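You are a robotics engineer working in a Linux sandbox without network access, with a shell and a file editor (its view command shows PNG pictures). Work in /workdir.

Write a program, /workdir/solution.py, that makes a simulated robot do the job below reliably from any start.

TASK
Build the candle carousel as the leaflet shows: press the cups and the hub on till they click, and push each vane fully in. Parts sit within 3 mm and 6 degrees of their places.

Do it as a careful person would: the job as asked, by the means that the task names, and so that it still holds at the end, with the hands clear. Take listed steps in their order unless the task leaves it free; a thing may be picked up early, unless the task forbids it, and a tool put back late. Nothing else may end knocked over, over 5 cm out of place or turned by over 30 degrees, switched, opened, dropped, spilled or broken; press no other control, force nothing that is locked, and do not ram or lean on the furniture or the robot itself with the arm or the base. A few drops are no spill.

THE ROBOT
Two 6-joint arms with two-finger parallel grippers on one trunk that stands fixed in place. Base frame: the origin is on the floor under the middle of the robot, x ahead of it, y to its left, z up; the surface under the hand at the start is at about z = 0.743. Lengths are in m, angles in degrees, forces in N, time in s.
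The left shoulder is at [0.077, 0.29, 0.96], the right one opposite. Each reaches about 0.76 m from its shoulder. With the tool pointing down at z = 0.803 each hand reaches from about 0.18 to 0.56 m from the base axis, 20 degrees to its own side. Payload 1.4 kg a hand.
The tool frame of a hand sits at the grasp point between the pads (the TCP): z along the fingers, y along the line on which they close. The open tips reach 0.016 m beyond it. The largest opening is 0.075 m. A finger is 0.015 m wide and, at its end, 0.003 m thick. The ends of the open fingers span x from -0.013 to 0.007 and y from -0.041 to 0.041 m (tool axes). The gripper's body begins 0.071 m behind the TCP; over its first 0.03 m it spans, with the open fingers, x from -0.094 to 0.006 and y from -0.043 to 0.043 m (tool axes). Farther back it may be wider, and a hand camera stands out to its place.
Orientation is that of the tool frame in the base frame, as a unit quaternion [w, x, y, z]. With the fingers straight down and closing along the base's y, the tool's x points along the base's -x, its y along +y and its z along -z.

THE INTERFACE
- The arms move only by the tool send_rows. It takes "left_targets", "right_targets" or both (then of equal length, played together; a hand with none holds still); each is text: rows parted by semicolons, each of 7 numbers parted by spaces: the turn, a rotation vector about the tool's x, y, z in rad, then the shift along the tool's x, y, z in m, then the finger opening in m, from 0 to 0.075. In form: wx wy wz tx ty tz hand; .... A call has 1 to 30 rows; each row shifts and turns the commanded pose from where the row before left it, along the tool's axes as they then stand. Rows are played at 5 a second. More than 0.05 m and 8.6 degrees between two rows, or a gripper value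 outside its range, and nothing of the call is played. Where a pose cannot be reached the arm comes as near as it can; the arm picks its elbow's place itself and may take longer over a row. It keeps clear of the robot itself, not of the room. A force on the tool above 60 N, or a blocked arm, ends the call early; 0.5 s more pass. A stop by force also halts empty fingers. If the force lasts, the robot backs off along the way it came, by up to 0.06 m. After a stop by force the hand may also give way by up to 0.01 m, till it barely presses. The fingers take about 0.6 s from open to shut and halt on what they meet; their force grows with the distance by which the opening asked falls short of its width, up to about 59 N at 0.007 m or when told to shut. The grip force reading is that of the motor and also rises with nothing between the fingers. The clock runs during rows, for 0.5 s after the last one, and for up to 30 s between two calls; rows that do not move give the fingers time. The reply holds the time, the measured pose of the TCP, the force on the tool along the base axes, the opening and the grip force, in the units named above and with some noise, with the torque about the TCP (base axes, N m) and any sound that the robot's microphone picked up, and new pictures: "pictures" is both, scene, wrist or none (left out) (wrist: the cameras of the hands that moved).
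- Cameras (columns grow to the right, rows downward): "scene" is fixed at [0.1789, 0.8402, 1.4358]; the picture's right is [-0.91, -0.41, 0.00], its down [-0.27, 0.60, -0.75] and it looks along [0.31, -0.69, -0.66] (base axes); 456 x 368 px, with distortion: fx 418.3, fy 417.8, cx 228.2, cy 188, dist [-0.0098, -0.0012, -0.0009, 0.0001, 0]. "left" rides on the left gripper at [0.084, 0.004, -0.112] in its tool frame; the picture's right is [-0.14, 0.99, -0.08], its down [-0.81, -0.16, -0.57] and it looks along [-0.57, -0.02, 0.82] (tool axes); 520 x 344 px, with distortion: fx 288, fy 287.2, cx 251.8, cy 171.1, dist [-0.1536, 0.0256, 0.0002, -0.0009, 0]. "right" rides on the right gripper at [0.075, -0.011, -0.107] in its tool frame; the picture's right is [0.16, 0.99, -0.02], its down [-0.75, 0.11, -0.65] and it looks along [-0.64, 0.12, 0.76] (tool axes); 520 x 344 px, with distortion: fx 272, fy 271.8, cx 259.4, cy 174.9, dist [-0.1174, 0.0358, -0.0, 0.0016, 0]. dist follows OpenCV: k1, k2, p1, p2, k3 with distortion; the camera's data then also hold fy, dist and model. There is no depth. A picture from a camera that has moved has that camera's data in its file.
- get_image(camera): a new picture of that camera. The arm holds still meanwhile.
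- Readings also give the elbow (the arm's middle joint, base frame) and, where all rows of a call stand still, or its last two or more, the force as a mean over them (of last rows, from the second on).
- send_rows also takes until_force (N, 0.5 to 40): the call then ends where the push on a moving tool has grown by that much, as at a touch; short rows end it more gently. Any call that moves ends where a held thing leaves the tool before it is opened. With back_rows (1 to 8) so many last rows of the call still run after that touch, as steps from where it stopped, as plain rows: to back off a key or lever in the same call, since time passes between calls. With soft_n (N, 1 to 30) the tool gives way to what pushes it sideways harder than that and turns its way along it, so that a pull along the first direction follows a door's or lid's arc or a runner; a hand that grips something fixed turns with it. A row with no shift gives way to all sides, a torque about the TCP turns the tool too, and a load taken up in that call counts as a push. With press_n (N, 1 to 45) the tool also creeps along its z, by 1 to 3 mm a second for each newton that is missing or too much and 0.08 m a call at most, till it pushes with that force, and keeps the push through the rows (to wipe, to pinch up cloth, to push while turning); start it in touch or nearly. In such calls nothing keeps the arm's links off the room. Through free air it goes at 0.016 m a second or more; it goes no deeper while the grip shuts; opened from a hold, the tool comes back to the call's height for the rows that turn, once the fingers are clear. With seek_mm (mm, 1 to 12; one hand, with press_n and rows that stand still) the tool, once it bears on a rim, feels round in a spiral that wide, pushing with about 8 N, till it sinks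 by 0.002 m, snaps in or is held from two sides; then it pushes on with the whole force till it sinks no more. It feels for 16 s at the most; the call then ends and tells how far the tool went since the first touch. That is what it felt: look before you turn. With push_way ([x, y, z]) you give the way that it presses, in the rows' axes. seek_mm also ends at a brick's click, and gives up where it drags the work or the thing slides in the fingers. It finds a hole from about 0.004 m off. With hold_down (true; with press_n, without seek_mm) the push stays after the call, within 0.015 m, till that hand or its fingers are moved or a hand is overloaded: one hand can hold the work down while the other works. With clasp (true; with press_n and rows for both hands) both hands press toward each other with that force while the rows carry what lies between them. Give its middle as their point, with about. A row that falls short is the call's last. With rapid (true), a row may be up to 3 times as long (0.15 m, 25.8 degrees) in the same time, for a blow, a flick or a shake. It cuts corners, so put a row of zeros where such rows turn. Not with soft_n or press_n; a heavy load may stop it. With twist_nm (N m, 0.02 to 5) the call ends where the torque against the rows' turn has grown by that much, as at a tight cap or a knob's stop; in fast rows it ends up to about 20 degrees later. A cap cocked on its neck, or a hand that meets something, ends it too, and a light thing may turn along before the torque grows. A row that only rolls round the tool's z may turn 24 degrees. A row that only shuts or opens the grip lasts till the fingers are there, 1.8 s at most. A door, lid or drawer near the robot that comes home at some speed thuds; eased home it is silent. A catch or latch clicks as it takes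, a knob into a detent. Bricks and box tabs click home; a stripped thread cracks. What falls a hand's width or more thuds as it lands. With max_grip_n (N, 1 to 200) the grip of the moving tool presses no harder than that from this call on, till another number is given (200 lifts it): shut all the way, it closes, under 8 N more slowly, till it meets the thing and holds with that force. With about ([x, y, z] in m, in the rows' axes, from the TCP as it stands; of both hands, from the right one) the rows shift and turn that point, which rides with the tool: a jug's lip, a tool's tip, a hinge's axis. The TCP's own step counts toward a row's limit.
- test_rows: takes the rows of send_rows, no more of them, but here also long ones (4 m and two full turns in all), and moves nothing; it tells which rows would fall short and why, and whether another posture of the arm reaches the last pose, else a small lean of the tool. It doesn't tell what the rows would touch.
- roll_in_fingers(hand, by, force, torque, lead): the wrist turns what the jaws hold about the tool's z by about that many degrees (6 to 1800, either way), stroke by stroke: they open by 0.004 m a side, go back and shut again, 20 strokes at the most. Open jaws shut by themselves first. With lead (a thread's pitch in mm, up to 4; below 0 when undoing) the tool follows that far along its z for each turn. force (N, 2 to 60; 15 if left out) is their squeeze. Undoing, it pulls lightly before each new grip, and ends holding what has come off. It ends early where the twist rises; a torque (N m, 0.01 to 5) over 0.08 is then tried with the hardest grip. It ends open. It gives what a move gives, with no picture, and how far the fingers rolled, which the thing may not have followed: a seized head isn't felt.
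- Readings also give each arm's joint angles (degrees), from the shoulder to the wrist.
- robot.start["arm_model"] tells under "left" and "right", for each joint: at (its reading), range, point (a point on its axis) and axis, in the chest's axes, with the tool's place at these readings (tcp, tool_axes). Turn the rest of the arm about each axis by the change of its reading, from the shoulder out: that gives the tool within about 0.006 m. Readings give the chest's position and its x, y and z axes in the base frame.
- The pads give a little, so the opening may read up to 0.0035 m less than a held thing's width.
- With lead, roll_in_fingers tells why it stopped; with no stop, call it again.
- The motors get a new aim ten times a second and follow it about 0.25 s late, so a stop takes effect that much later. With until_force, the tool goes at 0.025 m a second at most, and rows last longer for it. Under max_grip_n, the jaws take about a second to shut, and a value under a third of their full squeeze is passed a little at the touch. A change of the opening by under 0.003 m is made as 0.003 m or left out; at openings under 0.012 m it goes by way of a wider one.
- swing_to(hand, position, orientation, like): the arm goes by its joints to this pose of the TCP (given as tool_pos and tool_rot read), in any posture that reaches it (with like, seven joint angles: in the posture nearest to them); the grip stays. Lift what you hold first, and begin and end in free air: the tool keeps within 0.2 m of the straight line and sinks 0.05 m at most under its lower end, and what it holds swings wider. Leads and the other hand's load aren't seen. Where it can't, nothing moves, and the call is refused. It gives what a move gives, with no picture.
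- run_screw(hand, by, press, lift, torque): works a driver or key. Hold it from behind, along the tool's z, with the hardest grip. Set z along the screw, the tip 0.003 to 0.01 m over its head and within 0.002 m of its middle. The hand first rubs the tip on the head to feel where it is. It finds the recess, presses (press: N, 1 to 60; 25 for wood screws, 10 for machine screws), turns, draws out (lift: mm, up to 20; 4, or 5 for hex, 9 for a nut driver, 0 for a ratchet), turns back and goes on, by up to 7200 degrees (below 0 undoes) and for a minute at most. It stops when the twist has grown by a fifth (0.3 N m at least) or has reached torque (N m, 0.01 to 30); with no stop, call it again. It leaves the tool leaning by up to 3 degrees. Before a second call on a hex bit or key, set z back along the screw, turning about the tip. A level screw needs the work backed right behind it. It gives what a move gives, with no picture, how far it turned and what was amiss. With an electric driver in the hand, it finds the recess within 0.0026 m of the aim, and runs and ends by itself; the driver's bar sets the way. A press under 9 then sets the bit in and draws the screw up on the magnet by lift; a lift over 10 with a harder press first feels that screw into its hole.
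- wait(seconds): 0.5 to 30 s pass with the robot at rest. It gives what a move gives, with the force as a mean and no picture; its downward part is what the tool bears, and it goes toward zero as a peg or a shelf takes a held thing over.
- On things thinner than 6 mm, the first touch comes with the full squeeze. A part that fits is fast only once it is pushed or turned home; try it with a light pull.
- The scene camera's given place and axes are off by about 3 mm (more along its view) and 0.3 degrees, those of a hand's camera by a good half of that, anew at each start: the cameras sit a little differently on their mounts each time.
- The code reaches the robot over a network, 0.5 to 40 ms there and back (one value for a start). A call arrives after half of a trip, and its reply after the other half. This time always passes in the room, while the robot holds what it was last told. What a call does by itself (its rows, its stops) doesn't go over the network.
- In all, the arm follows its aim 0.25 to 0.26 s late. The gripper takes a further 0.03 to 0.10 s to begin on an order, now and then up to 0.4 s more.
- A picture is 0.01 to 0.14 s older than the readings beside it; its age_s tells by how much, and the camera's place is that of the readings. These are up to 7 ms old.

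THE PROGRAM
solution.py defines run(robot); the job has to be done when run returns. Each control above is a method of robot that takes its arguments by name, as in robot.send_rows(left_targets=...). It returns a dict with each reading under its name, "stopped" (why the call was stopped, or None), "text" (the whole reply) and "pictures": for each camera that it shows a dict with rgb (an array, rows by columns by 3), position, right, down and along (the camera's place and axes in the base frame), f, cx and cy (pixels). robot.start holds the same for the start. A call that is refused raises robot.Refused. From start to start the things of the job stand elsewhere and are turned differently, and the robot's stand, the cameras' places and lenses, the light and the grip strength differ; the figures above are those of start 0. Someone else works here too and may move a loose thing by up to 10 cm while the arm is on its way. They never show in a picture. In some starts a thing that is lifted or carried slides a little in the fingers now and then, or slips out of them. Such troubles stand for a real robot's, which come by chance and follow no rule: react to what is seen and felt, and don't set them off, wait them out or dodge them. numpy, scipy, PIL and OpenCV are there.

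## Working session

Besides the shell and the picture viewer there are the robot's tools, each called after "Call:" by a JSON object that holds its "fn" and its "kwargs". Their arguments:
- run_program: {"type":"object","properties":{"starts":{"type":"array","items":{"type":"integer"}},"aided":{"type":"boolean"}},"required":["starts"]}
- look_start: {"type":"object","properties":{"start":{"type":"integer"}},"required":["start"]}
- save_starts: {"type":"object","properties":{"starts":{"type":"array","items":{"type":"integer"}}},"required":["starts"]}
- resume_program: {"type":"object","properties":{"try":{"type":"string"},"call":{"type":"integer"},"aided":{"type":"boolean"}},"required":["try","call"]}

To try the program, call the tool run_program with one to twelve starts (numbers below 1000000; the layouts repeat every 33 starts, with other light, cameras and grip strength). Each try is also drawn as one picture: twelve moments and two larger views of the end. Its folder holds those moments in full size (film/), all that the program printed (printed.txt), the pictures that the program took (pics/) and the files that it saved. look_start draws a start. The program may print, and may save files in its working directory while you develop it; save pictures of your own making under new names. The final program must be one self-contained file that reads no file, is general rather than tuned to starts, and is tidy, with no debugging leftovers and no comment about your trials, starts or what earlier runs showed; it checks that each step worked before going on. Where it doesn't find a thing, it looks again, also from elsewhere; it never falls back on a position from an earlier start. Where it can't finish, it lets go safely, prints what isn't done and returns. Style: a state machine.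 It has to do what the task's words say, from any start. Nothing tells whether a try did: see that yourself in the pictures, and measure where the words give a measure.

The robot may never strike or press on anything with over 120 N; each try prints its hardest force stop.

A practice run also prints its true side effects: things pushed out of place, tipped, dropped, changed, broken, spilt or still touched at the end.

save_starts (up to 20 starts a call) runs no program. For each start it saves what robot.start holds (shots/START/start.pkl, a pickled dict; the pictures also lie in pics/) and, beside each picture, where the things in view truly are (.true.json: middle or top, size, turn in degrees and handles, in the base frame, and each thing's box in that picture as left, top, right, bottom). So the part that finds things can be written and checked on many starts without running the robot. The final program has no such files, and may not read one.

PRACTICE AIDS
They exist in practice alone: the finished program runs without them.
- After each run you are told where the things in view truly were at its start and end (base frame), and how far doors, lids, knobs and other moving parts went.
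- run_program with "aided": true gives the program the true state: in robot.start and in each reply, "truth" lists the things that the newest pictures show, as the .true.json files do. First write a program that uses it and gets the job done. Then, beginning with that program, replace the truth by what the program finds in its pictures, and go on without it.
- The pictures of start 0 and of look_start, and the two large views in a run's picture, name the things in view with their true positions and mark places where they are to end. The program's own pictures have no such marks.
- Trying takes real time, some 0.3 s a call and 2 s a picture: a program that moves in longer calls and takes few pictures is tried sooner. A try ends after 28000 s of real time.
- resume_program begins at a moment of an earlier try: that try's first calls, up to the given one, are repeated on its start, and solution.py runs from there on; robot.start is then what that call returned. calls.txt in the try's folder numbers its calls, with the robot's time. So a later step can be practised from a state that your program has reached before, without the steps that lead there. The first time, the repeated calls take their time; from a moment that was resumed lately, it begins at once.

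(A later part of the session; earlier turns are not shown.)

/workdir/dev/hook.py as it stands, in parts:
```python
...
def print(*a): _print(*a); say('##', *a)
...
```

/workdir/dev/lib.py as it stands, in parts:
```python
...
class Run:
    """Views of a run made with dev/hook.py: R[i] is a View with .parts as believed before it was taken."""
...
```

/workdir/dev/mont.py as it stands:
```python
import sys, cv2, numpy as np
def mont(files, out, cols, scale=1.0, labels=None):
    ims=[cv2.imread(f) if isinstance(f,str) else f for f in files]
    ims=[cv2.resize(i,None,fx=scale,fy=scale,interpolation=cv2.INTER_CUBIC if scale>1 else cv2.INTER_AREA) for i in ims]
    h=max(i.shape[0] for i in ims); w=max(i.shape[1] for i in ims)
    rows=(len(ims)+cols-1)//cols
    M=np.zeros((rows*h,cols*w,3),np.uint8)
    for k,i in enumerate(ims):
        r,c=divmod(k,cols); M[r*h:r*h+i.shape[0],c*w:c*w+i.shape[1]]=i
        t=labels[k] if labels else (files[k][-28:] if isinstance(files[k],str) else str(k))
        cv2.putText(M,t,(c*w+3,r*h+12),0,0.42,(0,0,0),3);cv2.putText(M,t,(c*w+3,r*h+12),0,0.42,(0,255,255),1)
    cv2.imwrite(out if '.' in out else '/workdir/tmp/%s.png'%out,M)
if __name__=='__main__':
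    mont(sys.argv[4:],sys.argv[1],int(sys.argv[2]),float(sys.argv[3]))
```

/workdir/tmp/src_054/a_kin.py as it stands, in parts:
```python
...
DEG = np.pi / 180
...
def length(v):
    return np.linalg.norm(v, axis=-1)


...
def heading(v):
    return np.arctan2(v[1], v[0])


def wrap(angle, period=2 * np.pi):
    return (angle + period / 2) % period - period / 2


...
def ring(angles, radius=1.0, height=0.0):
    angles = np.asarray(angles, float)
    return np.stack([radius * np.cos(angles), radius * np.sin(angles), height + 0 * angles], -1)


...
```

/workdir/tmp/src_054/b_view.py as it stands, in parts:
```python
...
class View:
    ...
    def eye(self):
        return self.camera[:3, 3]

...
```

Call:
{"fn": "run_program", "kwargs": {"starts": [119,122,124,125,128,131,137,138], "aided": true}}

```text
start 119: the program ran to its end; ended at 3201 s after 2252 calls; force stops 0; side effects: none; picture: runs/058_start119/film.png
truly, at the start (base frame, m): carousel foot middle [0.553, -0.076, 0.773], turned -85.0 degrees; carousel spindle middle [0.669, -0.313, 0.84], turned 6.0 degrees; little fir middle [0.394, -0.415, 0.767], turned 61.0 degrees; little fir middle [0.539, 0.475, 0.767], turned -159.0 degrees; little fir middle [0.535, -0.286, 0.767], turned 172.0 degrees; red candle middle [0.574, -0.417, 0.77], turned 115.0 degrees; red candle middle [0.35, -0.38, 0.77], turned 67.0 degrees; red candle middle [0.363, 0.061, 0.77], turned 166.0 degrees; red candle middle [0.438, 0.374, 0.77], turned 141.0 degrees; fan vane middle [0.557, 0.268, 0.752], turned -94.0 degrees; fan vane middle [0.624, 0.263, 0.752], turned -94.0 degrees; fan vane middle [0.692, 0.258, 0.752], turned -94.0 degrees; fan vane middle [0.547, 0.13, 0.752], turned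 -94.0 degrees; fan vane middle [0.614, 0.125, 0.752], turned -94.0 degrees; fan vane middle [0.682, 0.121, 0.752], turned -94.0 degrees; candle cup middle [0.439, -0.287, 0.75], turned 150.0 degrees
truly, at the end (base frame, m): carousel foot middle [0.421, -0.13, 0.773], turned -73.0 degrees; carousel spindle middle [0.422, -0.13, 0.864], turned 45.0 degrees; little fir middle [0.452, -0.16, 0.801], turned 180.0 degrees; little fir middle [0.433, -0.088, 0.801], turned 109.0 degrees; little fir middle [0.379, -0.141, 0.801], turned -144.0 degrees; red candle middle [0.464, -0.05, 0.803], turned 161.0 degrees; red candle middle [0.378, -0.21, 0.803], turned 115.0 degrees; red candle middle [0.502, -0.173, 0.803], turned 139.0 degrees; red candle middle [0.341, -0.086, 0.803], turned 67.0 degrees; fan vane middle [0.345, -0.251, 0.738], turned 132.0 degrees; fan vane middle [0.491, -0.148, 0.965], turned -15.0 degrees; fan vane middle [0.374, -0.178, 0.965], turned -135.0 degrees; fan vane middle [0.353, -0.112, 0.965], turned 165.0 degrees; fan vane middle [0.469, -0.082, 0.965], turned 45.0 degrees; fan vane middle [0.403, -0.061, 0.965], turned 105.0 degrees; candle cup middle [0.341, -0.087, 0.768], turned -162.0 degrees
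A cup is fitted.
A cup is fitted.
A cup is fitted.
A cup is fitted.
A candle is fitted.
A candle is fitted.
A candle is fitted.
A candle is fitted.
A spindle is fitted.
A fir is fitted.
A fir is fitted.
A fir is fitted.
A hub is fitted.
A vane is fitted.
A vane is fitted.
Setback in 'review': a vane is not where it was
A vane is fitted.
A vane is fitted.
The vane did not go home; trying again.
The vane did not go home; trying again.
A vane is fitted.
Setback in 'audit': a vane is not where it was
A vane is fitted.
A vane is fitted.
Setback in 'choose': no way to fit a vane
Setback in 'choose': no way to fit a vane
Setback in 'choose': no way to fit a vane
Setback in 'choose': no way to fit a vane
Setback in 'choose': no way to fit a vane
Setback in 'choose': no way to fit a vane
Setback in 'choose': no way to fit a vane
Setback in 'choose': no way to fit a vane
Setback in 'choose': no way to fit a vane
Setback in 'choose': no way to fit a vane
Not done: 1 x vane not fitted.

start 122: the program ran to its end; ended at 1002 s after 692 calls; force stops 0; side effects: none; picture: runs/058_start122/film.png
truly, at the start (base frame, m): carousel foot middle [0.549, 0.023, 0.777], turned -88.0 degrees; carousel spindle middle [0.629, -0.233, 0.843], turned -159.0 degrees; little fir middle [0.453, 0.531, 0.771], turned -173.0 degrees; little fir middle [0.355, -0.147, 0.771], turned 169.0 degrees; little fir middle [0.418, 0.415, 0.771], turned 157.0 degrees; red candle middle [0.737, 0.007, 0.774], turned -28.0 degrees; red candle middle [0.457, -0.151, 0.774], turned 21.0 degrees; red candle middle [0.356, -0.219, 0.774], turned 82.0 degrees; red candle middle [0.402, 0.563, 0.774], turned 90.0 degrees; fan vane middle [0.545, 0.37, 0.756], turned -82.0 degrees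; fan vane middle [0.603, 0.378, 0.756], turned -82.0 degrees; fan vane middle [0.661, 0.386, 0.756], turned -82.0 degrees; fan vane middle [0.562, 0.243, 0.756], turned -82.0 degrees; fan vane middle [0.62, 0.251, 0.756], turned -82.0 degrees; fan vane middle [0.678, 0.258, 0.756], turned -82.0 degrees; candle cup middle [0.335, 0.043, 0.754], turned 174.0 degrees
truly, at the end (base frame, m): carousel foot middle [0.54, -0.226, 0.795], turned -83.0 degrees; carousel spindle middle [0.663, -0.255, 0.843], turned -162.0 degrees; little fir middle [0.453, 0.531, 0.771], turned -173.0 degrees; little fir middle [0.353, -0.151, 0.771], turned 171.0 degrees; little fir middle [0.418, 0.415, 0.771], turned 157.0 degrees; red candle middle [0.737, 0.007, 0.774], turned -28.0 degrees; red candle middle [0.437, -0.106, 0.749], turned 19.0 degrees; red candle middle [0.356, -0.219, 0.774], turned 82.0 degrees; red candle middle [0.402, 0.563, 0.774], turned 90.0 degrees; fan vane middle [0.545, 0.37, 0.756], turned -82.0 degrees; fan vane middle [0.603, 0.378, 0.756], turned -82.0 degrees; fan vane middle [0.661, 0.386, 0.756], turned -82.0 degrees; fan vane middle [0.562, 0.243, 0.756], turned -82.0 degrees; fan vane middle [0.62, 0.251, 0.756], turned -82.0 degrees; fan vane middle [0.678, 0.258, 0.756], turned -82.0 degrees; candle cup middle [0.485, -0.296, 0.785], turned 115.0 degrees
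The cup did not go home; trying again.
The cup did not go home; trying again.
The cup did not go home; trying again.
The cup did not go home; trying again.
The cup did not go home; trying again.
The cup did not go home; trying again.
Setback in 'review': a cup is not where it was
Not done: 4 x cup not fitted, 4 x candle not fitted, 1 x spindle not fitted, 3 x fir not fitted, 1 x hub not fitted, 6 x vane not fitted.

start 124: the program ran to its end; ended at 1709 s after 1146 calls; force stops 1, the hardest at 71 N; side effects: none; picture: runs/058_start124/film.png
truly, at the start (base frame, m): carousel foot middle [0.628, -0.062, 0.775], turned -94.0 degrees; carousel spindle middle [0.654, -0.325, 0.836], turned 109.0 degrees; little fir middle [0.424, 0.224, 0.769], turned -72.0 degrees; little fir middle [0.516, -0.336, 0.769], turned -61.0 degrees; little fir middle [0.496, 0.144, 0.769], turned -87.0 degrees; red candle middle [0.482, 0.3, 0.772], turned -16.0 degrees; red candle middle [0.637, -0.214, 0.772], turned -23.0 degrees; red candle middle [0.36, -0.177, 0.772], turned 59.0 degrees; red candle middle [0.381, -0.493, 0.772], turned -126.0 degrees; fan vane middle [0.579, 0.297, 0.757], turned -96.0 degrees; fan vane middle [0.64, 0.291, 0.757], turned -96.0 degrees; fan vane middle [0.701, 0.284, 0.757], turned -96.0 degrees; fan vane middle [0.565, 0.172, 0.757], turned -96.0 degrees; fan vane middle [0.627, 0.166, 0.757], turned -96.0 degrees; candle cup middle [0.403, -0.294, 0.753], turned -23.0 degrees; candle cup middle [0.358, -0.101, 0.753], turned 119.0 degrees
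truly, at the end (base frame, m): carousel foot middle [0.446, -0.081, 0.775], turned -155.0 degrees; carousel spindle middle [0.654, -0.325, 0.836], turned 109.0 degrees; little fir middle [0.424, 0.224, 0.769], turned -72.0 degrees; little fir middle [0.516, -0.336, 0.769], turned -61.0 degrees; little fir middle [0.496, 0.144, 0.769], turned -87.0 degrees; red candle middle [0.482, 0.3, 0.772], turned -16.0 degrees; red candle middle [0.637, -0.214, 0.772], turned -23.0 degrees; red candle middle [0.36, -0.177, 0.772], turned 59.0 degrees; red candle middle [0.381, -0.493, 0.772], turned -126.0 degrees; fan vane middle [0.579, 0.297, 0.757], turned -96.0 degrees; fan vane middle [0.64, 0.291, 0.757], turned -96.0 degrees; fan vane middle [0.701, 0.284, 0.757], turned -96.0 degrees; fan vane middle [0.565, 0.172, 0.757], turned -96.0 degrees; fan vane middle [0.627, 0.166, 0.757], turned -96.0 degrees; fan vane middle [0.688, 0.159, 0.757], turned -96.0 degrees; candle cup middle [0.431, -0.16, 0.772], turned -89.0 degrees
Setback in 'approach': a cup is not where it was
Setback in 'press': stopped in row 2 (right hand): the force on the tool passed its limit at 71 N (the readings are from after the stop); the commanded pose is now the measured one
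Setback in 'grasp': the fingers closed to 0 mm, which does not suit the cup
A cup is fitted.
The cup did not go home; trying again.
The cup did not go home; trying again.
The cup did not go home; trying again.
The cup did not go home; trying again.
The cup did not go home; trying again.
The cup did not go home; trying again.
A cup is fitted.
The cup did not go home; trying again.
Setback in 'align': the cup does not show over its seat
The cup did not go home; trying again.
The cup did not go home; trying again.
Setback in 'align': the cup does not show over its seat
The cup did not go home; trying again.
Setback in 'approach': a cup is not where it was
The cup did not go home; trying again.
Setback in 'align': the cup does not show over its seat
The cup did not go home; trying again.
Setback in 'align': the cup does not show over its seat
The cup did not go home; trying again.
Setback in 'align': the cup does not show over its seat
The cup did not go home; trying again.
Setback in 'review': a cup is not where it was
Setback in 'press': stopped in row 9 (right hand): the held thing left the tool; the commanded pose is now the measured one
Not done: 2 x cup not fitted, 4 x candle not fitted, 1 x spindle not fitted, 3 x fir not fitted, 1 x hub not fitted, 6 x vane not fitted.

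start 125: the program ran to its end; ended at 3054 s after 2024 calls; force stops 0; side effects: none; picture: runs/058_start125/film.png
truly, at the start (base frame, m): carousel foot middle [0.639, 0.017, 0.779], turned -87.0 degrees; carousel spindle middle [0.724, -0.241, 0.85], turned 138.0 degrees; little fir middle [0.434, -0.096, 0.773], turned -75.0 degrees; little fir middle [0.479, -0.364, 0.773], turned -34.0 degrees; little fir middle [0.463, 0.365, 0.773], turned 165.0 degrees; red candle middle [0.574, -0.204, 0.776], turned -113.0 degrees; red candle middle [0.42, 0.017, 0.776], turned -113.0 degrees; red candle middle [0.435, -0.163, 0.776], turned -140.0 degrees; red candle middle [0.529, -0.172, 0.776], turned -60.0 degrees; fan vane middle [0.623, 0.402, 0.755], turned -113.0 degrees; fan vane middle [0.678, 0.38, 0.755], turned -113.0 degrees; fan vane middle [0.732, 0.357, 0.755], turned -113.0 degrees; fan vane middle [0.574, 0.285, 0.755], turned -113.0 degrees; fan vane middle [0.629, 0.263, 0.755], turned -113.0 degrees; fan vane middle [0.683, 0.24, 0.755], turned -113.0 degrees; candle cup middle [0.502, -0.091, 0.755], turned -120.0 degrees
truly, at the end (base frame, m): carousel foot middle [0.487, -0.028, 0.779], turned -54.0 degrees; carousel spindle middle [0.488, -0.028, 0.876], turned -40.0 degrees; little fir middle [0.533, -0.035, 0.809], turned 114.0 degrees; little fir middle [0.471, 0.016, 0.809], turned 124.0 degrees; little fir middle [0.458, -0.064, 0.809], turned -107.0 degrees; red candle middle [0.392, -0.012, 0.811], turned -95.0 degrees; red candle middle [0.503, 0.068, 0.811], turned -95.0 degrees; red candle middle [0.583, -0.043, 0.811], turned -133.0 degrees; red candle middle [0.472, -0.123, 0.811], turned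 -56.0 degrees; fan vane middle [0.428, -0.069, 0.984], turned -145.0 degrees; fan vane middle [0.422, 0.003, 0.984], turned 155.0 degrees; fan vane middle [0.482, 0.045, 0.984], turned 95.0 degrees; fan vane middle [0.553, -0.059, 0.984], turned -25.0 degrees; fan vane middle [0.548, 0.014, 0.984], turned 35.0 degrees; fan vane middle [0.493, -0.101, 0.984], turned -85.0 degrees; candle cup middle [0.392, -0.012, 0.774], turned -97.0 degrees
Setback in 'approach': a cup is not where it was
A cup is fitted.
A cup is fitted.
A cup is fitted.
A cup is fitted.
A candle is fitted.
A candle is fitted.
A candle is fitted.
A candle is fitted.
A spindle is fitted.
A fir is fitted.
A fir is fitted.
A fir is fitted.
A hub is fitted.
A vane is fitted.
A vane is fitted.
A vane is fitted.
A vane is fitted.
Setback in 'choose': no way to fit a vane
Setback in 'choose': no way to fit a vane
Setback in 'choose': no way to fit a vane
A vane is fitted.
A vane is fitted.
Not done: a vane is not fully home, a vane is not fully home, a vane is not fully home.

start 128: the program ran to its end; ended at 2388 s after 1745 calls; force stops 1, the hardest at 60 N; side effects: none; picture: runs/058_start128/film.png
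truly, at the start (base frame, m): carousel foot middle [0.561, -0.119, 0.771], turned -104.0 degrees; carousel spindle middle [0.612, -0.408, 0.841], turned -43.0 degrees; little fir middle [0.462, -0.236, 0.764], turned -42.0 degrees; little fir middle [0.394, -0.131, 0.764], turned 144.0 degrees; little fir middle [0.376, 0.179, 0.764], turned 169.0 degrees; red candle middle [0.625, -0.28, 0.767], turned -163.0 degrees; red candle middle [0.391, 0.229, 0.767], turned 15.0 degrees; red candle middle [0.714, -0.184, 0.767], turned 67.0 degrees; red candle middle [0.386, -0.235, 0.767], turned 88.0 degrees; fan vane middle [0.546, 0.23, 0.748], turned -94.0 degrees; fan vane middle [0.608, 0.225, 0.748], turned -94.0 degrees; fan vane middle [0.671, 0.221, 0.748], turned -94.0 degrees; fan vane middle [0.535, 0.099, 0.748], turned -94.0 degrees; fan vane middle [0.598, 0.094, 0.748], turned -94.0 degrees; fan vane middle [0.661, 0.089, 0.748], turned -94.0 degrees; candle cup middle [0.387, -0.035, 0.746], turned -145.0 degrees
truly, at the end (base frame, m): carousel foot middle [0.415, -0.187, 0.771], turned -73.0 degrees; carousel spindle middle [0.414, -0.186, 0.867], turned 140.0 degrees; little fir middle [0.369, -0.178, 0.8], turned -156.0 degrees; little fir middle [0.444, -0.151, 0.8], turned -59.0 degrees; little fir middle [0.43, -0.23, 0.8], turned -78.0 degrees; red candle middle [0.37, -0.272, 0.802], turned -161.0 degrees; red candle middle [0.46, -0.101, 0.802], turned -12.0 degrees; red candle middle [0.501, -0.232, 0.802], turned 38.0 degrees; red candle middle [0.329, -0.142, 0.802], turned 106.0 degrees; fan vane middle [0.421, -0.257, 0.974], turned -85.0 degrees; fan vane middle [0.356, -0.228, 0.974], turned -145.0 degrees; fan vane middle [0.35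, -0.157, 0.974], turned 155.0 degrees; fan vane middle [0.479, -0.216, 0.974], turned -25.0 degrees; fan vane middle [0.473, -0.145, 0.974], turned 35.0 degrees; fan vane middle [0.408, -0.116, 0.974], turned 95.0 degrees; candle cup middle [0.329, -0.142, 0.765], turned -129.0 degrees
Setback in 'press': stopped in row 2 (right hand): the force on the tool passed its limit at 60 N (the readings are from after the stop); the commanded pose is now the measured one
The cup did not go home; trying again.
A cup is fitted.
A cup is fitted.
A cup is fitted.
A cup is fitted.
A candle is fitted.
A candle is fitted.
A candle is fitted.
A candle is fitted.
A spindle is fitted.
A fir is fitted.
A fir is fitted.
A fir is fitted.
A hub is fitted.
A vane is fitted.
Setback in 'approach': a pose is out of reach
A vane is fitted.
A vane is fitted.
A vane is fitted.
A vane is fitted.
A vane is fitted.
The carousel is built.

start 131: the program ran to its end; ended at 2165 s after 1574 calls; force stops 0; side effects: none; picture: runs/058_start131/film.png
truly, at the start (base frame, m): carousel foot middle [0.509, -0.121, 0.784], turned -94.0 degrees; carousel spindle middle [0.515, -0.37, 0.85], turned 132.0 degrees; little fir middle [0.328, -0.322, 0.778], turned 15.0 degrees; little fir middle [0.329, -0.041, 0.778], turned -61.0 degrees; little fir middle [0.669, -0.064, 0.778], turned -147.0 degrees; red candle middle [0.384, 0.307, 0.781], turned -22.0 degrees; red candle middle [0.349, 0.001, 0.781], turned 171.0 degrees; red candle middle [0.422, -0.376, 0.781], turned 88.0 degrees; red candle middle [0.436, 0.273, 0.781], turned -170.0 degrees; fan vane middle [0.555, 0.271, 0.764], turned -87.0 degrees; fan vane middle [0.615, 0.274, 0.764], turned -87.0 degrees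; fan vane middle [0.676, 0.277, 0.764], turned -87.0 degrees; fan vane middle [0.562, 0.131, 0.764], turned -87.0 degrees; fan vane middle [0.622, 0.134, 0.764], turned -87.0 degrees; fan vane middle [0.683, 0.137, 0.764], turned -87.0 degrees; candle cup middle [0.369, -0.23, 0.762], turned -25.0 degrees
truly, at the end (base frame, m): carousel foot middle [0.447, -0.11, 0.784], turned -71.0 degrees; carousel spindle middle [0.447, -0.11, 0.873], turned -57.0 degrees; little fir middle [0.411, -0.133, 0.811], turned 170.0 degrees; little fir middle [0.445, -0.067, 0.811], turned -137.0 degrees; little fir middle [0.484, -0.13, 0.811], turned -41.0 degrees; red candle middle [0.487, -0.03, 0.814], turned -63.0 degrees; red candle middle [0.527, -0.149, 0.814], turned 144.0 degrees; red candle middle [0.407, -0.19, 0.813], turned 122.0 degrees; red candle middle [0.367, -0.071, 0.813], turned 135.0 degrees; fan vane middle [0.428, -0.047, 0.973], turned 107.0 degrees; fan vane middle [0.382, -0.095, 0.973], turned 167.0 degrees; fan vane middle [0.402, -0.158, 0.973], turned -133.0 degrees; fan vane middle [0.511, -0.125, 0.973], turned -13.0 degrees; fan vane middle [0.466, -0.173, 0.973], turned -73.0 degrees; fan vane middle [0.492, -0.062, 0.973], turned 47.0 degrees; candle cup middle [0.486, -0.03, 0.78], turned -100.0 degrees
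A cup is fitted.
A cup is fitted.
A cup is fitted.
A cup is fitted.
A candle is fitted.
A candle is fitted.
A candle is fitted.
A candle is fitted.
A spindle is fitted.
A fir is fitted.
A fir is fitted.
A fir is fitted.
A hub is fitted.
A vane is fitted.
A vane is fitted.
A vane is fitted.
A vane is fitted.
A vane is fitted.
A vane is fitted.
The carousel is built.

start 137: the program ran to its end; ended at 2601 s after 1788 calls; force stops 0; side effects: none; picture: runs/058_start137/film.png
truly, at the start (base frame, m): carousel foot middle [0.666, 0.023, 0.774], turned 25.0 degrees; carousel spindle middle [0.661, -0.25, 0.835], turned -92.0 degrees; little fir middle [0.421, -0.122, 0.768], turned 179.0 degrees; little fir middle [0.595, 0.214, 0.768], turned -48.0 degrees; little fir middle [0.458, -0.05, 0.768], turned -172.0 degrees; red candle middle [0.36, 0.4, 0.771], turned 131.0 degrees; red candle middle [0.465, 0.596, 0.771], turned -156.0 degrees; red candle middle [0.364, 0.486, 0.771], turned 127.0 degrees; red candle middle [0.5, -0.296, 0.771], turned 120.0 degrees; fan vane middle [0.588, 0.471, 0.756], turned -103.0 degrees; fan vane middle [0.648, 0.457, 0.756], turned -103.0 degrees; fan vane middle [0.707, 0.443, 0.756], turned -103.0 degrees; fan vane middle [0.558, 0.343, 0.756], turned -103.0 degrees; fan vane middle [0.617, 0.329, 0.756], turned -103.0 degrees; fan vane middle [0.677, 0.315, 0.756], turned -103.0 degrees; candle cup middle [0.39, 0.146, 0.753], turned -165.0 degrees
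truly, at the end (base frame, m): carousel foot middle [0.459, 0.084, 0.774], turned 39.0 degrees; carousel spindle middle [0.459, 0.084, 0.858], turned 109.0 degrees; little fir middle [0.497, 0.097, 0.799], turned -13.0 degrees; little fir middle [0.452, 0.044, 0.799], turned 105.0 degrees; little fir middle [0.428, 0.11, 0.799], turned 88.0 degrees; red candle middle [0.468, 0.168, 0.801], turned 95.0 degrees; red candle middle [0.543, 0.075, 0.801], turned 152.0 degrees; red candle middle [0.376, 0.093, 0.802], turned 60.0 degrees; red candle middle [0.45, 0.0, 0.802], turned 158.0 degrees; fan vane middle [0.46, 0.021, 0.951], turned -89.0 degrees; fan vane middle [0.405, 0.051, 0.951], turned -149.0 degrees; fan vane middle [0.4, 0.116, 0.951], turned 151.0 degrees; fan vane middle [0.513, 0.116, 0.951], turned 31.0 degrees; fan vane middle [0.458, 0.146, 0.951], turned 91.0 degrees; fan vane middle [0.518, 0.051, 0.951], turned -29.0 degrees; candle cup middle [0.45, 0.0, 0.77], turned 169.0 degrees
A cup is fitted.
A cup is fitted.
A cup is fitted.
A cup is fitted.
A candle is fitted.
A candle is fitted.
A candle is fitted.
A candle is fitted.
A spindle is fitted.
A fir is fitted.
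A fir is fitted.
A fir is fitted.
A hub is fitted.
A vane is fitted.
A vane is fitted.
A vane is fitted.
A vane is fitted.
A vane is fitted.
A vane is fitted.
Not done: a vane is not fully home, a vane is not fully home.

start 138: the program ran to its end; ended at 2709 s after 1899 calls; force stops 0; side effects: none; picture: runs/058_start138/film.png
truly, at the start (base frame, m): carousel foot middle [0.574, -0.13, 0.777], turned -102.0 degrees; carousel spindle middle [0.715, -0.39, 0.844], turned 179.0 degrees; little fir middle [0.362, 0.156, 0.771], turned -105.0 degrees; little fir middle [0.373, -0.407, 0.771], turned -55.0 degrees; little fir middle [0.387, 0.344, 0.771], turned 80.0 degrees; red candle middle [0.529, -0.334, 0.774], turned -158.0 degrees; red candle middle [0.377, 0.206, 0.774], turned -50.0 degrees; red candle middle [0.504, -0.414, 0.774], turned 113.0 degrees; red candle middle [0.349, -0.522, 0.774], turned 63.0 degrees; fan vane middle [0.571, 0.263, 0.756], turned -104.0 degrees; fan vane middle [0.634, 0.247, 0.756], turned -104.0 degrees; fan vane middle [0.696, 0.231, 0.756], turned -104.0 degrees; fan vane middle [0.54, 0.144, 0.756], turned -104.0 degrees; fan vane middle [0.603, 0.128, 0.756], turned -104.0 degrees; fan vane middle [0.665, 0.112, 0.756], turned -104.0 degrees; candle cup middle [0.391, -0.042, 0.754], turned -62.0 degrees
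truly, at the end (base frame, m): carousel foot middle [0.415, -0.12, 0.777], turned -83.0 degrees; carousel spindle middle [0.415, -0.12, 0.868], turned -98.0 degrees; little fir middle [0.372, -0.114, 0.805], turned -98.0 degrees; little fir middle [0.441, -0.085, 0.805], turned 42.0 degrees; little fir middle [0.431, -0.16, 0.805], turned 78.0 degrees; red candle middle [0.471, -0.049, 0.807], turned -120.0 degrees; red candle middle [0.343, -0.063, 0.807], turned -90.0 degrees; red candle middle [0.358, -0.191, 0.807], turned 148.0 degrees; red candle middle [0.486, -0.176, 0.807], turned 129.0 degrees; fan vane middle [0.387, -0.057, 0.969], turned 114.0 degrees; fan vane middle [0.483, -0.127, 0.969], turned -6.0 degrees; fan vane middle [0.454, -0.066, 0.969], turned 54.0 degrees; fan vane middle [0.375, -0.174, 0.969], turned -126.0 degrees; fan vane middle [0.347, -0.113, 0.969], turned 174.0 degrees; fan vane middle [0.442, -0.183, 0.969], turned -66.0 degrees; candle cup middle [0.358, -0.191, 0.772], turned -86.0 degrees
A cup is fitted.
A cup is fitted.
A cup is fitted.
A cup is fitted.
A candle is fitted.
A candle is fitted.
A candle is fitted.
A candle is fitted.
A spindle is fitted.
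A fir is fitted.
A fir is fitted.
A fir is fitted.
A hub is fitted.
A vane is fitted.
A vane is fitted.
A vane is fitted.
A vane is fitted.
A vane is fitted.
A vane is fitted.
Not done: a vane is not fully home, a vane is not fully home, a vane is not fully home.
```

```bash
cd /workdir; for s in 119 125 128 131 137 138; do echo "== $s"; grep "true vanes\|PRODS\|  audit" runs/058_start$s/dev.txt | tail -14 | cut -c1-170; done
```

```text
== 119
      true vanes t2067  -163:14.0 -102:7.6 -42:5.9 18:13.3 138:1.5
  audit t2094 c1608 [15.8 15.4  2.3  8.1  8.9][-161.2   18.8  138.8  -41.2 -101.2]
choose t2123 c1625 PRODS l110+r-70
      true vanes t2143  -131:6.9 49:3.4 168:8.5
choose t2407 c1785 PRODS l170 r-130
      true vanes t2436  -120:2.0 60:3.4 180:0.9
  audit t2463 c1811 [4.3 3.  2.5][  60.7 -119.3 -179.3]
      true vanes t2571  -180:3.1 -120:3.1 60:4.1 121:1.1
  audit t2597 c1911 [5.7 3.8 3.8 2.3][  60.8 -119.2 -179.2  120.8]
      true vanes t2723  -134:1.7 -14:5.7 46:9.0 106:5.2 166:5.6
  audit t2747 c2009 [ 7.2  3.4  6.2  6.5 11.2][ -13.5 -133.5  166.5  106.5   46.5]
choose t2747 c2009 PRODS l46
      true vanes t2766  -135:1.7 -15:5.5 45:1.2 105:5.3 165:4.9
  audit t2790 c2030 [7.  3.6 6.2 6.7 2.4][ -14.3 -134.3  165.7  105.7   45.7]
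== 125
choose t2441 c1704 PRODS l167
      true vanes t2458  -133:1.7 -73:2.6 47:1.6 107:7.9 167:1.7
  audit t2483 c1723 [8.6 3.2 2.6 2.4 5.7][ 107.7  -72.3  167.7 -132.3   47.7]
      true vanes t2671  -168:3.5 -108:4.6 -48:9.3 72:4.3 132:6.2
  audit t2700 c1871 [10.1  7.3 15.9  5.1  3.8  5.1][ -46.8  133.2   13.2   73.2 -166.8 -106.8]
choose t2727 c1887 PRODS l163+r-17 l43+r-137 l103+r-77
      true vanes t2792  -141:5.5 -81:6.9 -21:4.1 39:5.5 99:6.9 159:4.1
  audit t2818 c1927 [6.2 6.7 7.7 5.1 7.6 4.8][-140.2   39.8  -80.2  -20.2   99.8  159.8]
choose t2818 c1927 PRODS l160+r-20 l40+r-140 l100+r-80
      true vanes t2887  -143:2.8 -83:2.9 -23:2.2 37:2.8 97:2.9 157:2.2
  audit t2912 c1968 [3.1 3.7 3.8 3.4 4.1 3.3][-142.9   37.1  -82.9  -22.9   97.1  157.1]
choose t2912 c1968 PRODS l157+r-23 l37+r-143 l97+r-83
      true vanes t2981  -145:2.1 -86:3.1 -25:2.4 35:3.5 94:3.0 155:2.3
  audit t3008 c2009 [3.6 3.4 3.8 3.5 4.4 3.9][-145.1   34.9  -85.1  -25.1   94.9  154.9]
== 128
  audit t1777 c1364 [2.8 9.3 3.8 2.2][-145.7  -85.7  -25.7  154.3]
choose t1777 c1364 PRODS r-86
      true vanes t1788  -146:1.2 -86:1.2 -26:1.2 154:1.0
  audit t1815 c1383 [3.  3.  3.  2.2][-145.5  -85.5  -25.5  154.5]
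      true vanes t1942  -160:1.1 -100:0.9 -40:6.0 20:0.6 140:1.6
  audit t1968 c1495 [2.2 2.8 7.8 2.6 2.4][ -99.8  140.2  -39.8   20.2 -159.8]
      true vanes t2104  -160:5.9 -100:0.8 -40:1.2 20:7.2 80:1.4 140:0.8
  audit t2130 c1615 [3.2 7.7 9.3 2.4 2.4 2.5][ -39.4 -159.4   20.6   80.6  -99.4  140.6]
choose t2157 c1634 PRODS l95+r-85 l155+r-25 l35+r-145
      true vanes t2222  -146:1.4 -86:1.6 -26:0.9 34:1.4 94:0.7 154:0.9
  audit t2248 c1683 [ 3.4  3.4 12.2  3.   2.6  2.5][ -25.9 -145.9   34.1   94.1  -85.9  154.1]
choose t2248 c1683 PRODS l94+r-86 l154+r-26 l34+r-146
      true vanes t2315  -145:1.7 -85:0.8 -25:0.9 35:1.7 95:0.8 155:0.9
  audit t2341 c1729 [3.5 3.1 2.9 2.8 2.6 2.3][ -24.1 -144.1   35.9   95.9  -84.1  155.9]
== 131
  audit t1260 c974 [2.3][-147.5]
      true vanes t1392  -147:3.0 153:1.3
  audit t1420 c1101 [1.6 3.8][ 153.5 -146.5]
      true vanes t1575  -133:1.6 109:0.5 168:4.5
  audit t1600 c1223 [2.4 2.5 4.8][-131.6  108.4  168.4]
      true vanes t1687  -146:0.9 34:1.0 94:5.5 155:1.0
  audit t1714 c1312 [1.8 2.3 2.1 6.4][ 154.4   34.4 -145.6   94.4]
      true vanes t1835  -131:1.0 -11:1.7 48:6.6 109:1.2 169:0.9
  audit t1862 c1415 [2.2 2.5 3.3 1.9 8. ][ 109.2 -130.8  -10.8  169.2   49.2]
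      true vanes t1990  -131:0.6 -70:1.5 -11:7.5 49:1.5 109:1.2 169:3.0
  audit t2014 c1514 [4.9 4.  2.6 2.3 2.6 9.4][  50.1  170.1 -129.9  -69.9  110.1   -9.9]
choose t2014 c1514 PRODS l110+r-70 l170+r-10 l50+r-130
      true vanes t2085  -133:0.8 -73:0.8 -13:0.8 47:0.9 107:0.9 167:1.8
  audit t2113 c1557 [3.3 2.4 2.6 2.3 2.4 2.7][  47.4  167.4 -132.6  -72.6  107.4  -12.6]
== 137
choose t2007 c1466 PRODS r-100
      true vanes t2020  -160:3.6 -101:2.8 -41:5.6 20:6.2 139:2.4
  audit t2048 c1485 [6.1 7.1 5.1 3.6 3.5][ -40.3   19.7 -160.3 -100.3  139.7]
      true vanes t2205  -160:5.3 -100:4.7 -40:8.3 20:7.1 80:7.5 140:3.4
  audit t2232 c1623 [8.4 8.  6.3 9.6 6.  3.8][  20.3   80.3  -99.7  -39.7 -159.7  140.3]
choose t2232 c1623 PRODS l140+r-40 l20+r-160 l80+r-100
      true vanes t2303  -161:2.7 -101:1.3 -41:7.9 19:2.7 79:1.3 139:7.9
  audit t2328 c1666 [3.3 2.7 2.6 8.6 3.7 9.1][  19.5   79.5 -100.5  -40.5 -160.5  139.5]
choose t2328 c1666 PRODS l140+r-40 l20+r-160 l80+r-100
      true vanes t2401  -163:1.9 -103:1.2 -43:7.4 17:1.9 77:1.2 137:7.4
  audit t2427 c1712 [3.  2.5 2.4 8.2 3.  8.2][  17.7   77.7 -102.3  -42.3 -162.3  137.7]
choose t2455 c1729 PRODS l153+r-27 l33+r-147 l93+r-87
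      true vanes t2522  -149:2.1 -89:1.6 -29:6.5 31:2.1 91:1.6 151:6.5
  audit t2548 c1772 [3.6 2.  2.5 7.5 2.8 7.6][  31.4   91.4  -88.6  -28.6 -148.6  151.4]
== 138
choose t2110 c1574 PRODS l74 l134+r-46
      true vanes t2142  -168:2.4 -107:7.2 -48:1.4 73:2.4 132:4.8
  audit t2170 c1602 [8.6 6.3 4.  3.3 3.2][-107.3  132.7   72.7 -167.3  -47.3]
      true vanes t2328  -162:7.0 -103:14.4 -42:2.0 18:12.3 78:11.6 138:0.7
  audit t2355 c1737 [14.1 16.   8.   3.2 12.8  2.2][  18.5 -101.5 -161.5  -41.5   78.5  138.5]
choose t2383 c1755 PRODS l50+r-130 l110+r-70 l170+r-10
      true vanes t2444  -133:1.1 -73:10.8 -13:2.4 47:1.6 107:3.9 167:9.4
  audit t2472 c1796 [12.3 10.1  4.7  2.6  4.9  2.5][ -72.5  167.5  107.5 -132.5  -12.5   47.5]
choose t2472 c1796 PRODS l48+r-132 l108+r-72 l168+r-12
      true vanes t2535  -136:1.0 -76:2.4 -16:2.5 44:1.6 104:2.9 164:2.2
  audit t2564 c1838 [3.6 3.4 4.1 2.4 4.  2.8][ -76.1  163.9  103.9 -136.1  -16.1   43.9]
choose t2564 c1838 PRODS l44+r-136 l104+r-76 l164+r-16
      true vanes t2626  -126:1.0 -66:2.9 -6:3.0 54:1.0 114:2.8 174:2.0
  audit t2655 c1881 [4.  3.4 3.8 2.3 6.8 2.5][ -65.6  174.4  114.4 -125.6   -5.6   54.4]
```

```bash
cd /workdir/dev; cat > cr.py <<'E'
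# cr.py RUN: per-slot creep timeline
from lib import *
import re
def timeline(run):
    R=Run(run); L=open(R.dir+'/dev.txt').read().split('\n'); k=R.S['scale']
    lab={}; pend=[]; job=''
    for l in L:
        m=re.match(r'\s+fit \w+ \[([\d, ]+)\]',l)
        if m: pend+=[int(x) for x in m[1].split(',')]
        m=re.match(r'\s*(\w+) t(\d+) c(\d+) ?(.*)',l)
        if m:
            for v in pend: lab.setdefault(v,m[1]+' t'+m[2])
            pend=[]
    out=[]
    for i,m in enumerate(R.meta):
        T=m['truth']; T=T.get('things') if isinstance(T,dict) else T
        sp=[t for t in T if 'spindle' in t['name']]
        if not sp: continue
        c=np.array(sp[0]['centre'])*1000; hub=[t for t in T if 'hub' in t['name']]
        V=[t for t in T if 'vane' in t['name'] and t['centre'][2]>.9 and length(np.array(t['centre'][:2])*1000-c[:2])<65.6*k+19 and abs(wrap((t['yaw']-heading(np.array(t['centre'][:2])*1000-c[:2])/DEG),180))<6]
        if not V: continue
        P=np.array([t['centre'][:2] for t in V])*1000; Y=np.array([t['yaw'] for t in V])*DEG
        Y=Y+np.pi*(np.einsum('ij,ij->i',ring(Y)[:,:2],P-c[:2])<0)
        Y=Y-wrap(Y-Y[0],60*DEG)+wrap(Y-Y[0],60*DEG).mean()
        N=ring(Y+np.pi/2)[:,:2]; c0=np.array(hub[0]['centre'][:2])*1000 if hub else c[:2]; w=1 if hub else .3
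        cc=np.linalg.lstsq(np.r_[N,w*np.eye(2)],np.r_[(N*P).sum(1),w*c0],rcond=None)[0]
        out.append((i,lab.get(i,''),sp[0]['yaw'],hub[0]['yaw'] if hub else None,Y/DEG,length(P-cc)-65.6*k))
    return out,k
if __name__=='__main__':
  for run in sys.argv[1:]:
    out,k=timeline(run); hs=[wrap(h-s,360) for _,_,s,h,_,_ in out if h is not None]
    off=np.median(hs) if hs else (out[-1][4][0]-out[-1][2]); print(run,'k %.3f'%k,'hub yaw known' if hs else 'hub yaw unknown'); last=np.full(6,np.nan); prev=''
    for i,l,s,h,Y,r in out:
        now=last.copy(); now[np.round((Y-s-off)/60).astype(int)%6]=r
        if np.nanmax(abs(np.nan_to_num(now,nan=-9)-np.nan_to_num(last,nan=-9)))>1.6 and np.nanmax(now)<17.5:
            print('%4d %-18s yaw %4.0f '%(i,l or '('+prev+')',wrap(s+off,360)),' '.join('%5.1f'%x if x==x else '    .' for x in now)); last=now
        prev=l or prev
E
OMP_NUM_THREADS=1 python3 cr.py 058_start119 058_start125 058_start137 058_start138
```

```text
058_start119 k 1.007 hub yaw known
 211 insert t1209       yaw    3      .     .     .  13.0     .     .
 213 slide_in t1214     yaw    3      .     .     .  -0.9     .     .
 215 inspect t1220      yaw    3      .     .     .   1.0     .     .
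 243 insert t1389       yaw    3      .     .     .   1.9  11.7     .
 245 slide_in t1393     yaw    2      .     .     .   3.3   1.0     .
 276 review t1593       yaw   32      .     .     .   4.1   3.2     .
 288 insert t1646       yaw   33      .     .  15.4   4.4   3.9     .
 290 slide_in t1652     yaw   34      .     .   0.9   4.4   7.0     .
 292 inspect t1657      yaw   33      .     .   1.3   4.4   9.5     .
 298 (inspect t1657)    yaw   34      .     .   2.6   5.0   0.7     .
 304 review t1744       yaw   79      .     .   2.0   5.2   3.8     .
 316 insert t1795       yaw   78      .  13.2   2.8   4.9   4.2     .
 318 slide_in t1800     yaw   78      .   0.9   3.6   5.1   7.2     .
 326 (inspect t1805)    yaw   78      .   1.8   4.9   5.1   0.6     .
 337 review t1940       yaw  137      .   4.0   5.2   6.4   4.0     .
 353 slide_in t2005     yaw  138      .   7.5   6.0   6.2   6.2     .
 357 sight t2013        yaw  137      .  13.0   6.6   6.0  11.4     .
 365 slide_in t2036     yaw  137      .  14.9   8.5   6.2  11.8     .
 375 insert t2057       yaw  138   13.6  14.1   7.6   5.8  13.2     .
 377 slide_in t2062     yaw  138    0.9  14.0   7.5   6.6  14.2     .
 434 (search t2225)     yaw   60    3.3  14.0   1.1   2.1  14.2     .
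 457 slide_in t2566     yaw   60    3.6   0.2   2.7   3.2  14.2     .
 472 review t2669       yaw  -14    6.4   5.2   4.0   4.3  14.2     .
 482 slide_in t2718     yaw  -14    5.2   7.3   5.3   5.0   1.3     .
 483 inspect t2723      yaw  -14    5.6   9.0   5.2   5.6   1.8     .
 488 (inspect t2723)    yaw  -15    5.7   1.4   5.3   4.8   1.6     .
058_start125 k 1.069 hub yaw unknown
 248 insert t1511       yaw   36      .     .  13.1     .     .     .
 250 slide_in t1516     yaw   36      .     .   0.1     .     .     .
 273 insert t1634       yaw   36      .     .   1.4  14.8     .     .
 275 slide_in t1640     yaw   35      .     .   2.2   0.2     .     .
 290 review t1747       yaw   80      .     .   4.0   2.4     .     .
 302 insert t1798       yaw   80      .  15.9   3.3   3.2     .     .
 304 slide_in t1803     yaw   79      .   0.6   4.1   4.8     .     .
 306 inspect t1809      yaw   79      .   2.3   5.6   5.3     .     .
 314 review t1861       yaw  139      .   9.5   6.1   6.9     .     .
 326 insert t1914       yaw  138   13.9  10.1   6.3   7.3     .     .
 328 slide_in t1919     yaw  138    1.3  10.4   6.7   7.1     .     .
 336 (inspect t1924)    yaw  138    2.8   2.8   7.5   7.7     .     .
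 375 review t2261       yaw -163    4.4   9.8   8.5   7.8     .     .
 387 insert t2309       yaw -163    4.0  10.1   8.2   8.8     .  14.3
 389 slide_in t2314     yaw -163    4.1  10.5   9.3   9.1     .   1.2
 399 review t2376       yaw  108    7.2  14.6   9.9   9.0     .   2.0
 401 (review t2376)     yaw  107    6.6   7.9   1.7   2.4     .   1.6
 405 (review t2376)     yaw  107    8.1   1.7   1.6   2.5     .   1.8
 421 review t2585       yaw   41    8.3   6.8   1.6   3.8     .   2.0
 425 review t2608       yaw  -48    8.6  14.3   2.5   5.6     .   2.7
 437 insert t2660       yaw  -48    8.4  14.7   2.7   6.4  14.2   3.1
 439 slide_in t2665     yaw  -47    9.0  14.8   3.7   6.5   1.4   3.1
 441 inspect t2671      yaw  -47    9.0  15.5   4.6   6.5   3.5   4.4
 449 review t2727       yaw -136    9.5  15.3   4.7   8.7  12.6   5.3
 451 (review t2727)     yaw -140    5.5   6.9   4.1   5.5   6.9   4.1
 455 (review t2727)     yaw -143    2.8   2.8   2.2   2.8   2.9   2.2
058_start137 k 0.928 hub yaw unknown
 229 insert t1374       yaw   67      .     .   9.6     .     .     .
 231 slide_in t1378     yaw   66      .     .  -1.4     .     .     .
 233 inspect t1383      yaw   66      .     .   1.5     .     .     .
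 254 insert t1495       yaw   68      .     .   2.8  12.5     .     .
 256 slide_in t1500     yaw   68      .     .   3.3   1.0     .     .
 285 insert t1650       yaw   96      .   2.3   5.5   3.2     .     .
 297 review t1716       yaw  139      .   3.5   7.2   4.3     .     .
 309 insert t1762       yaw  139   10.3   5.6   7.8   5.4     .     .
 311 slide_in t1767     yaw  139    0.8   8.5   8.1   4.3     .     .
 319 (inspect t1772)    yaw  139    2.6   4.7   1.7   5.4     .     .
 342 insert t1967       yaw -161    2.5   8.4   3.3   6.4     .  11.6
 344 slide_in t1972     yaw -161    3.5   8.8   4.1   6.0     .   1.0
 352 (inspect t1978)    yaw -160    3.8   2.8   5.5   6.0     .   2.5
 368 review t2145       yaw -100    4.6   4.5   6.6   6.7     .   3.2
 382 insert t2196       yaw -100    5.0   7.1   6.1   6.3   9.6   4.0
 384 slide_in t2200     yaw -100    5.1   8.1   7.5   7.1   0.9   3.9
 386 inspect t2205      yaw -100    4.7   8.3   7.1   7.5   3.4   5.3
 392 (inspect t2205)    yaw -101    1.3   7.9   2.7   1.3   7.9   2.7
058_start138 k 1.004 hub yaw known
 229 insert t1230       yaw   48      .     .   6.4     .     .     .
 231 slide_in t1234     yaw   48      .     .  -0.6     .     .     .
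 233 inspect t1239      yaw   48      .     .   1.6     .     .     .
 258 insert t1384       yaw   77      .  12.8   0.6     .     .     .
 260 slide_in t1389     yaw   76      .   1.4   2.3     .     .     .
 290 insert t1570       yaw   77      .   2.7   1.3  16.6     .     .
 292 insert t1570       yaw   76      .   7.1   1.7   6.9     .     .
 294 slide_in t1574     yaw   76      .   9.4   1.9   0.7     .     .
 296 inspect t1579      yaw   76      .   9.8   1.2   2.6     .     .
 302 (inspect t1579)    yaw   76      .   1.5   1.3   3.4     .     .
 308 review t1675       yaw  135      .   6.2   1.8   4.8     .     .
 320 insert t1725       yaw  135   15.1   7.1   1.4   5.2     .     .
 322 slide_in t1730     yaw  134    1.2   7.4   0.7   7.1     .     .
 332 review t1791       yaw   45    4.9  14.1   0.7   9.7     .     .
 334 (review t1791)     yaw   54    4.5  13.8   2.2   3.3     .     .
 338 (audit t1840)      yaw   54    5.3   7.1   1.9   4.7     .     .
 349 review t1950       yaw  -19    6.5  13.5   1.7   7.8     .     .
 358 insert t1997       yaw  -19    6.7  14.4   1.7   7.6  17.1     .
 359 slide_in t2001     yaw  -20    6.4  14.4   2.4   9.0   2.2     .
 367 review t2061       yaw   69    7.6  14.4   2.2  11.7   8.1     .
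 369 (review t2061)     yaw   74    7.8  13.7   1.7   6.3   9.5     .
 373 (review t2061)     yaw   72    2.7   5.1   2.4   6.9   1.1     .
 384 review t2243       yaw  140    4.8   9.5   1.6   8.9   5.5     .
 388 review t2265       yaw -162    7.0  13.7   2.1  12.1  10.8     .
 400 insert t2318       yaw -162    6.7  13.4   2.0  12.1  11.2  12.9
 402 slide_in t2322     yaw -162    5.9  14.0   1.9  12.1  11.9   0.2
 412 review t2383       yaw  110    7.5  14.0   1.7  15.4  14.0   1.3
 414 (review t2383)     yaw  107    3.9   9.4   1.1  10.8   2.4   1.6
 418 (review t2383)     yaw  103    2.9   2.2   1.0   2.3   2.4   1.6
```

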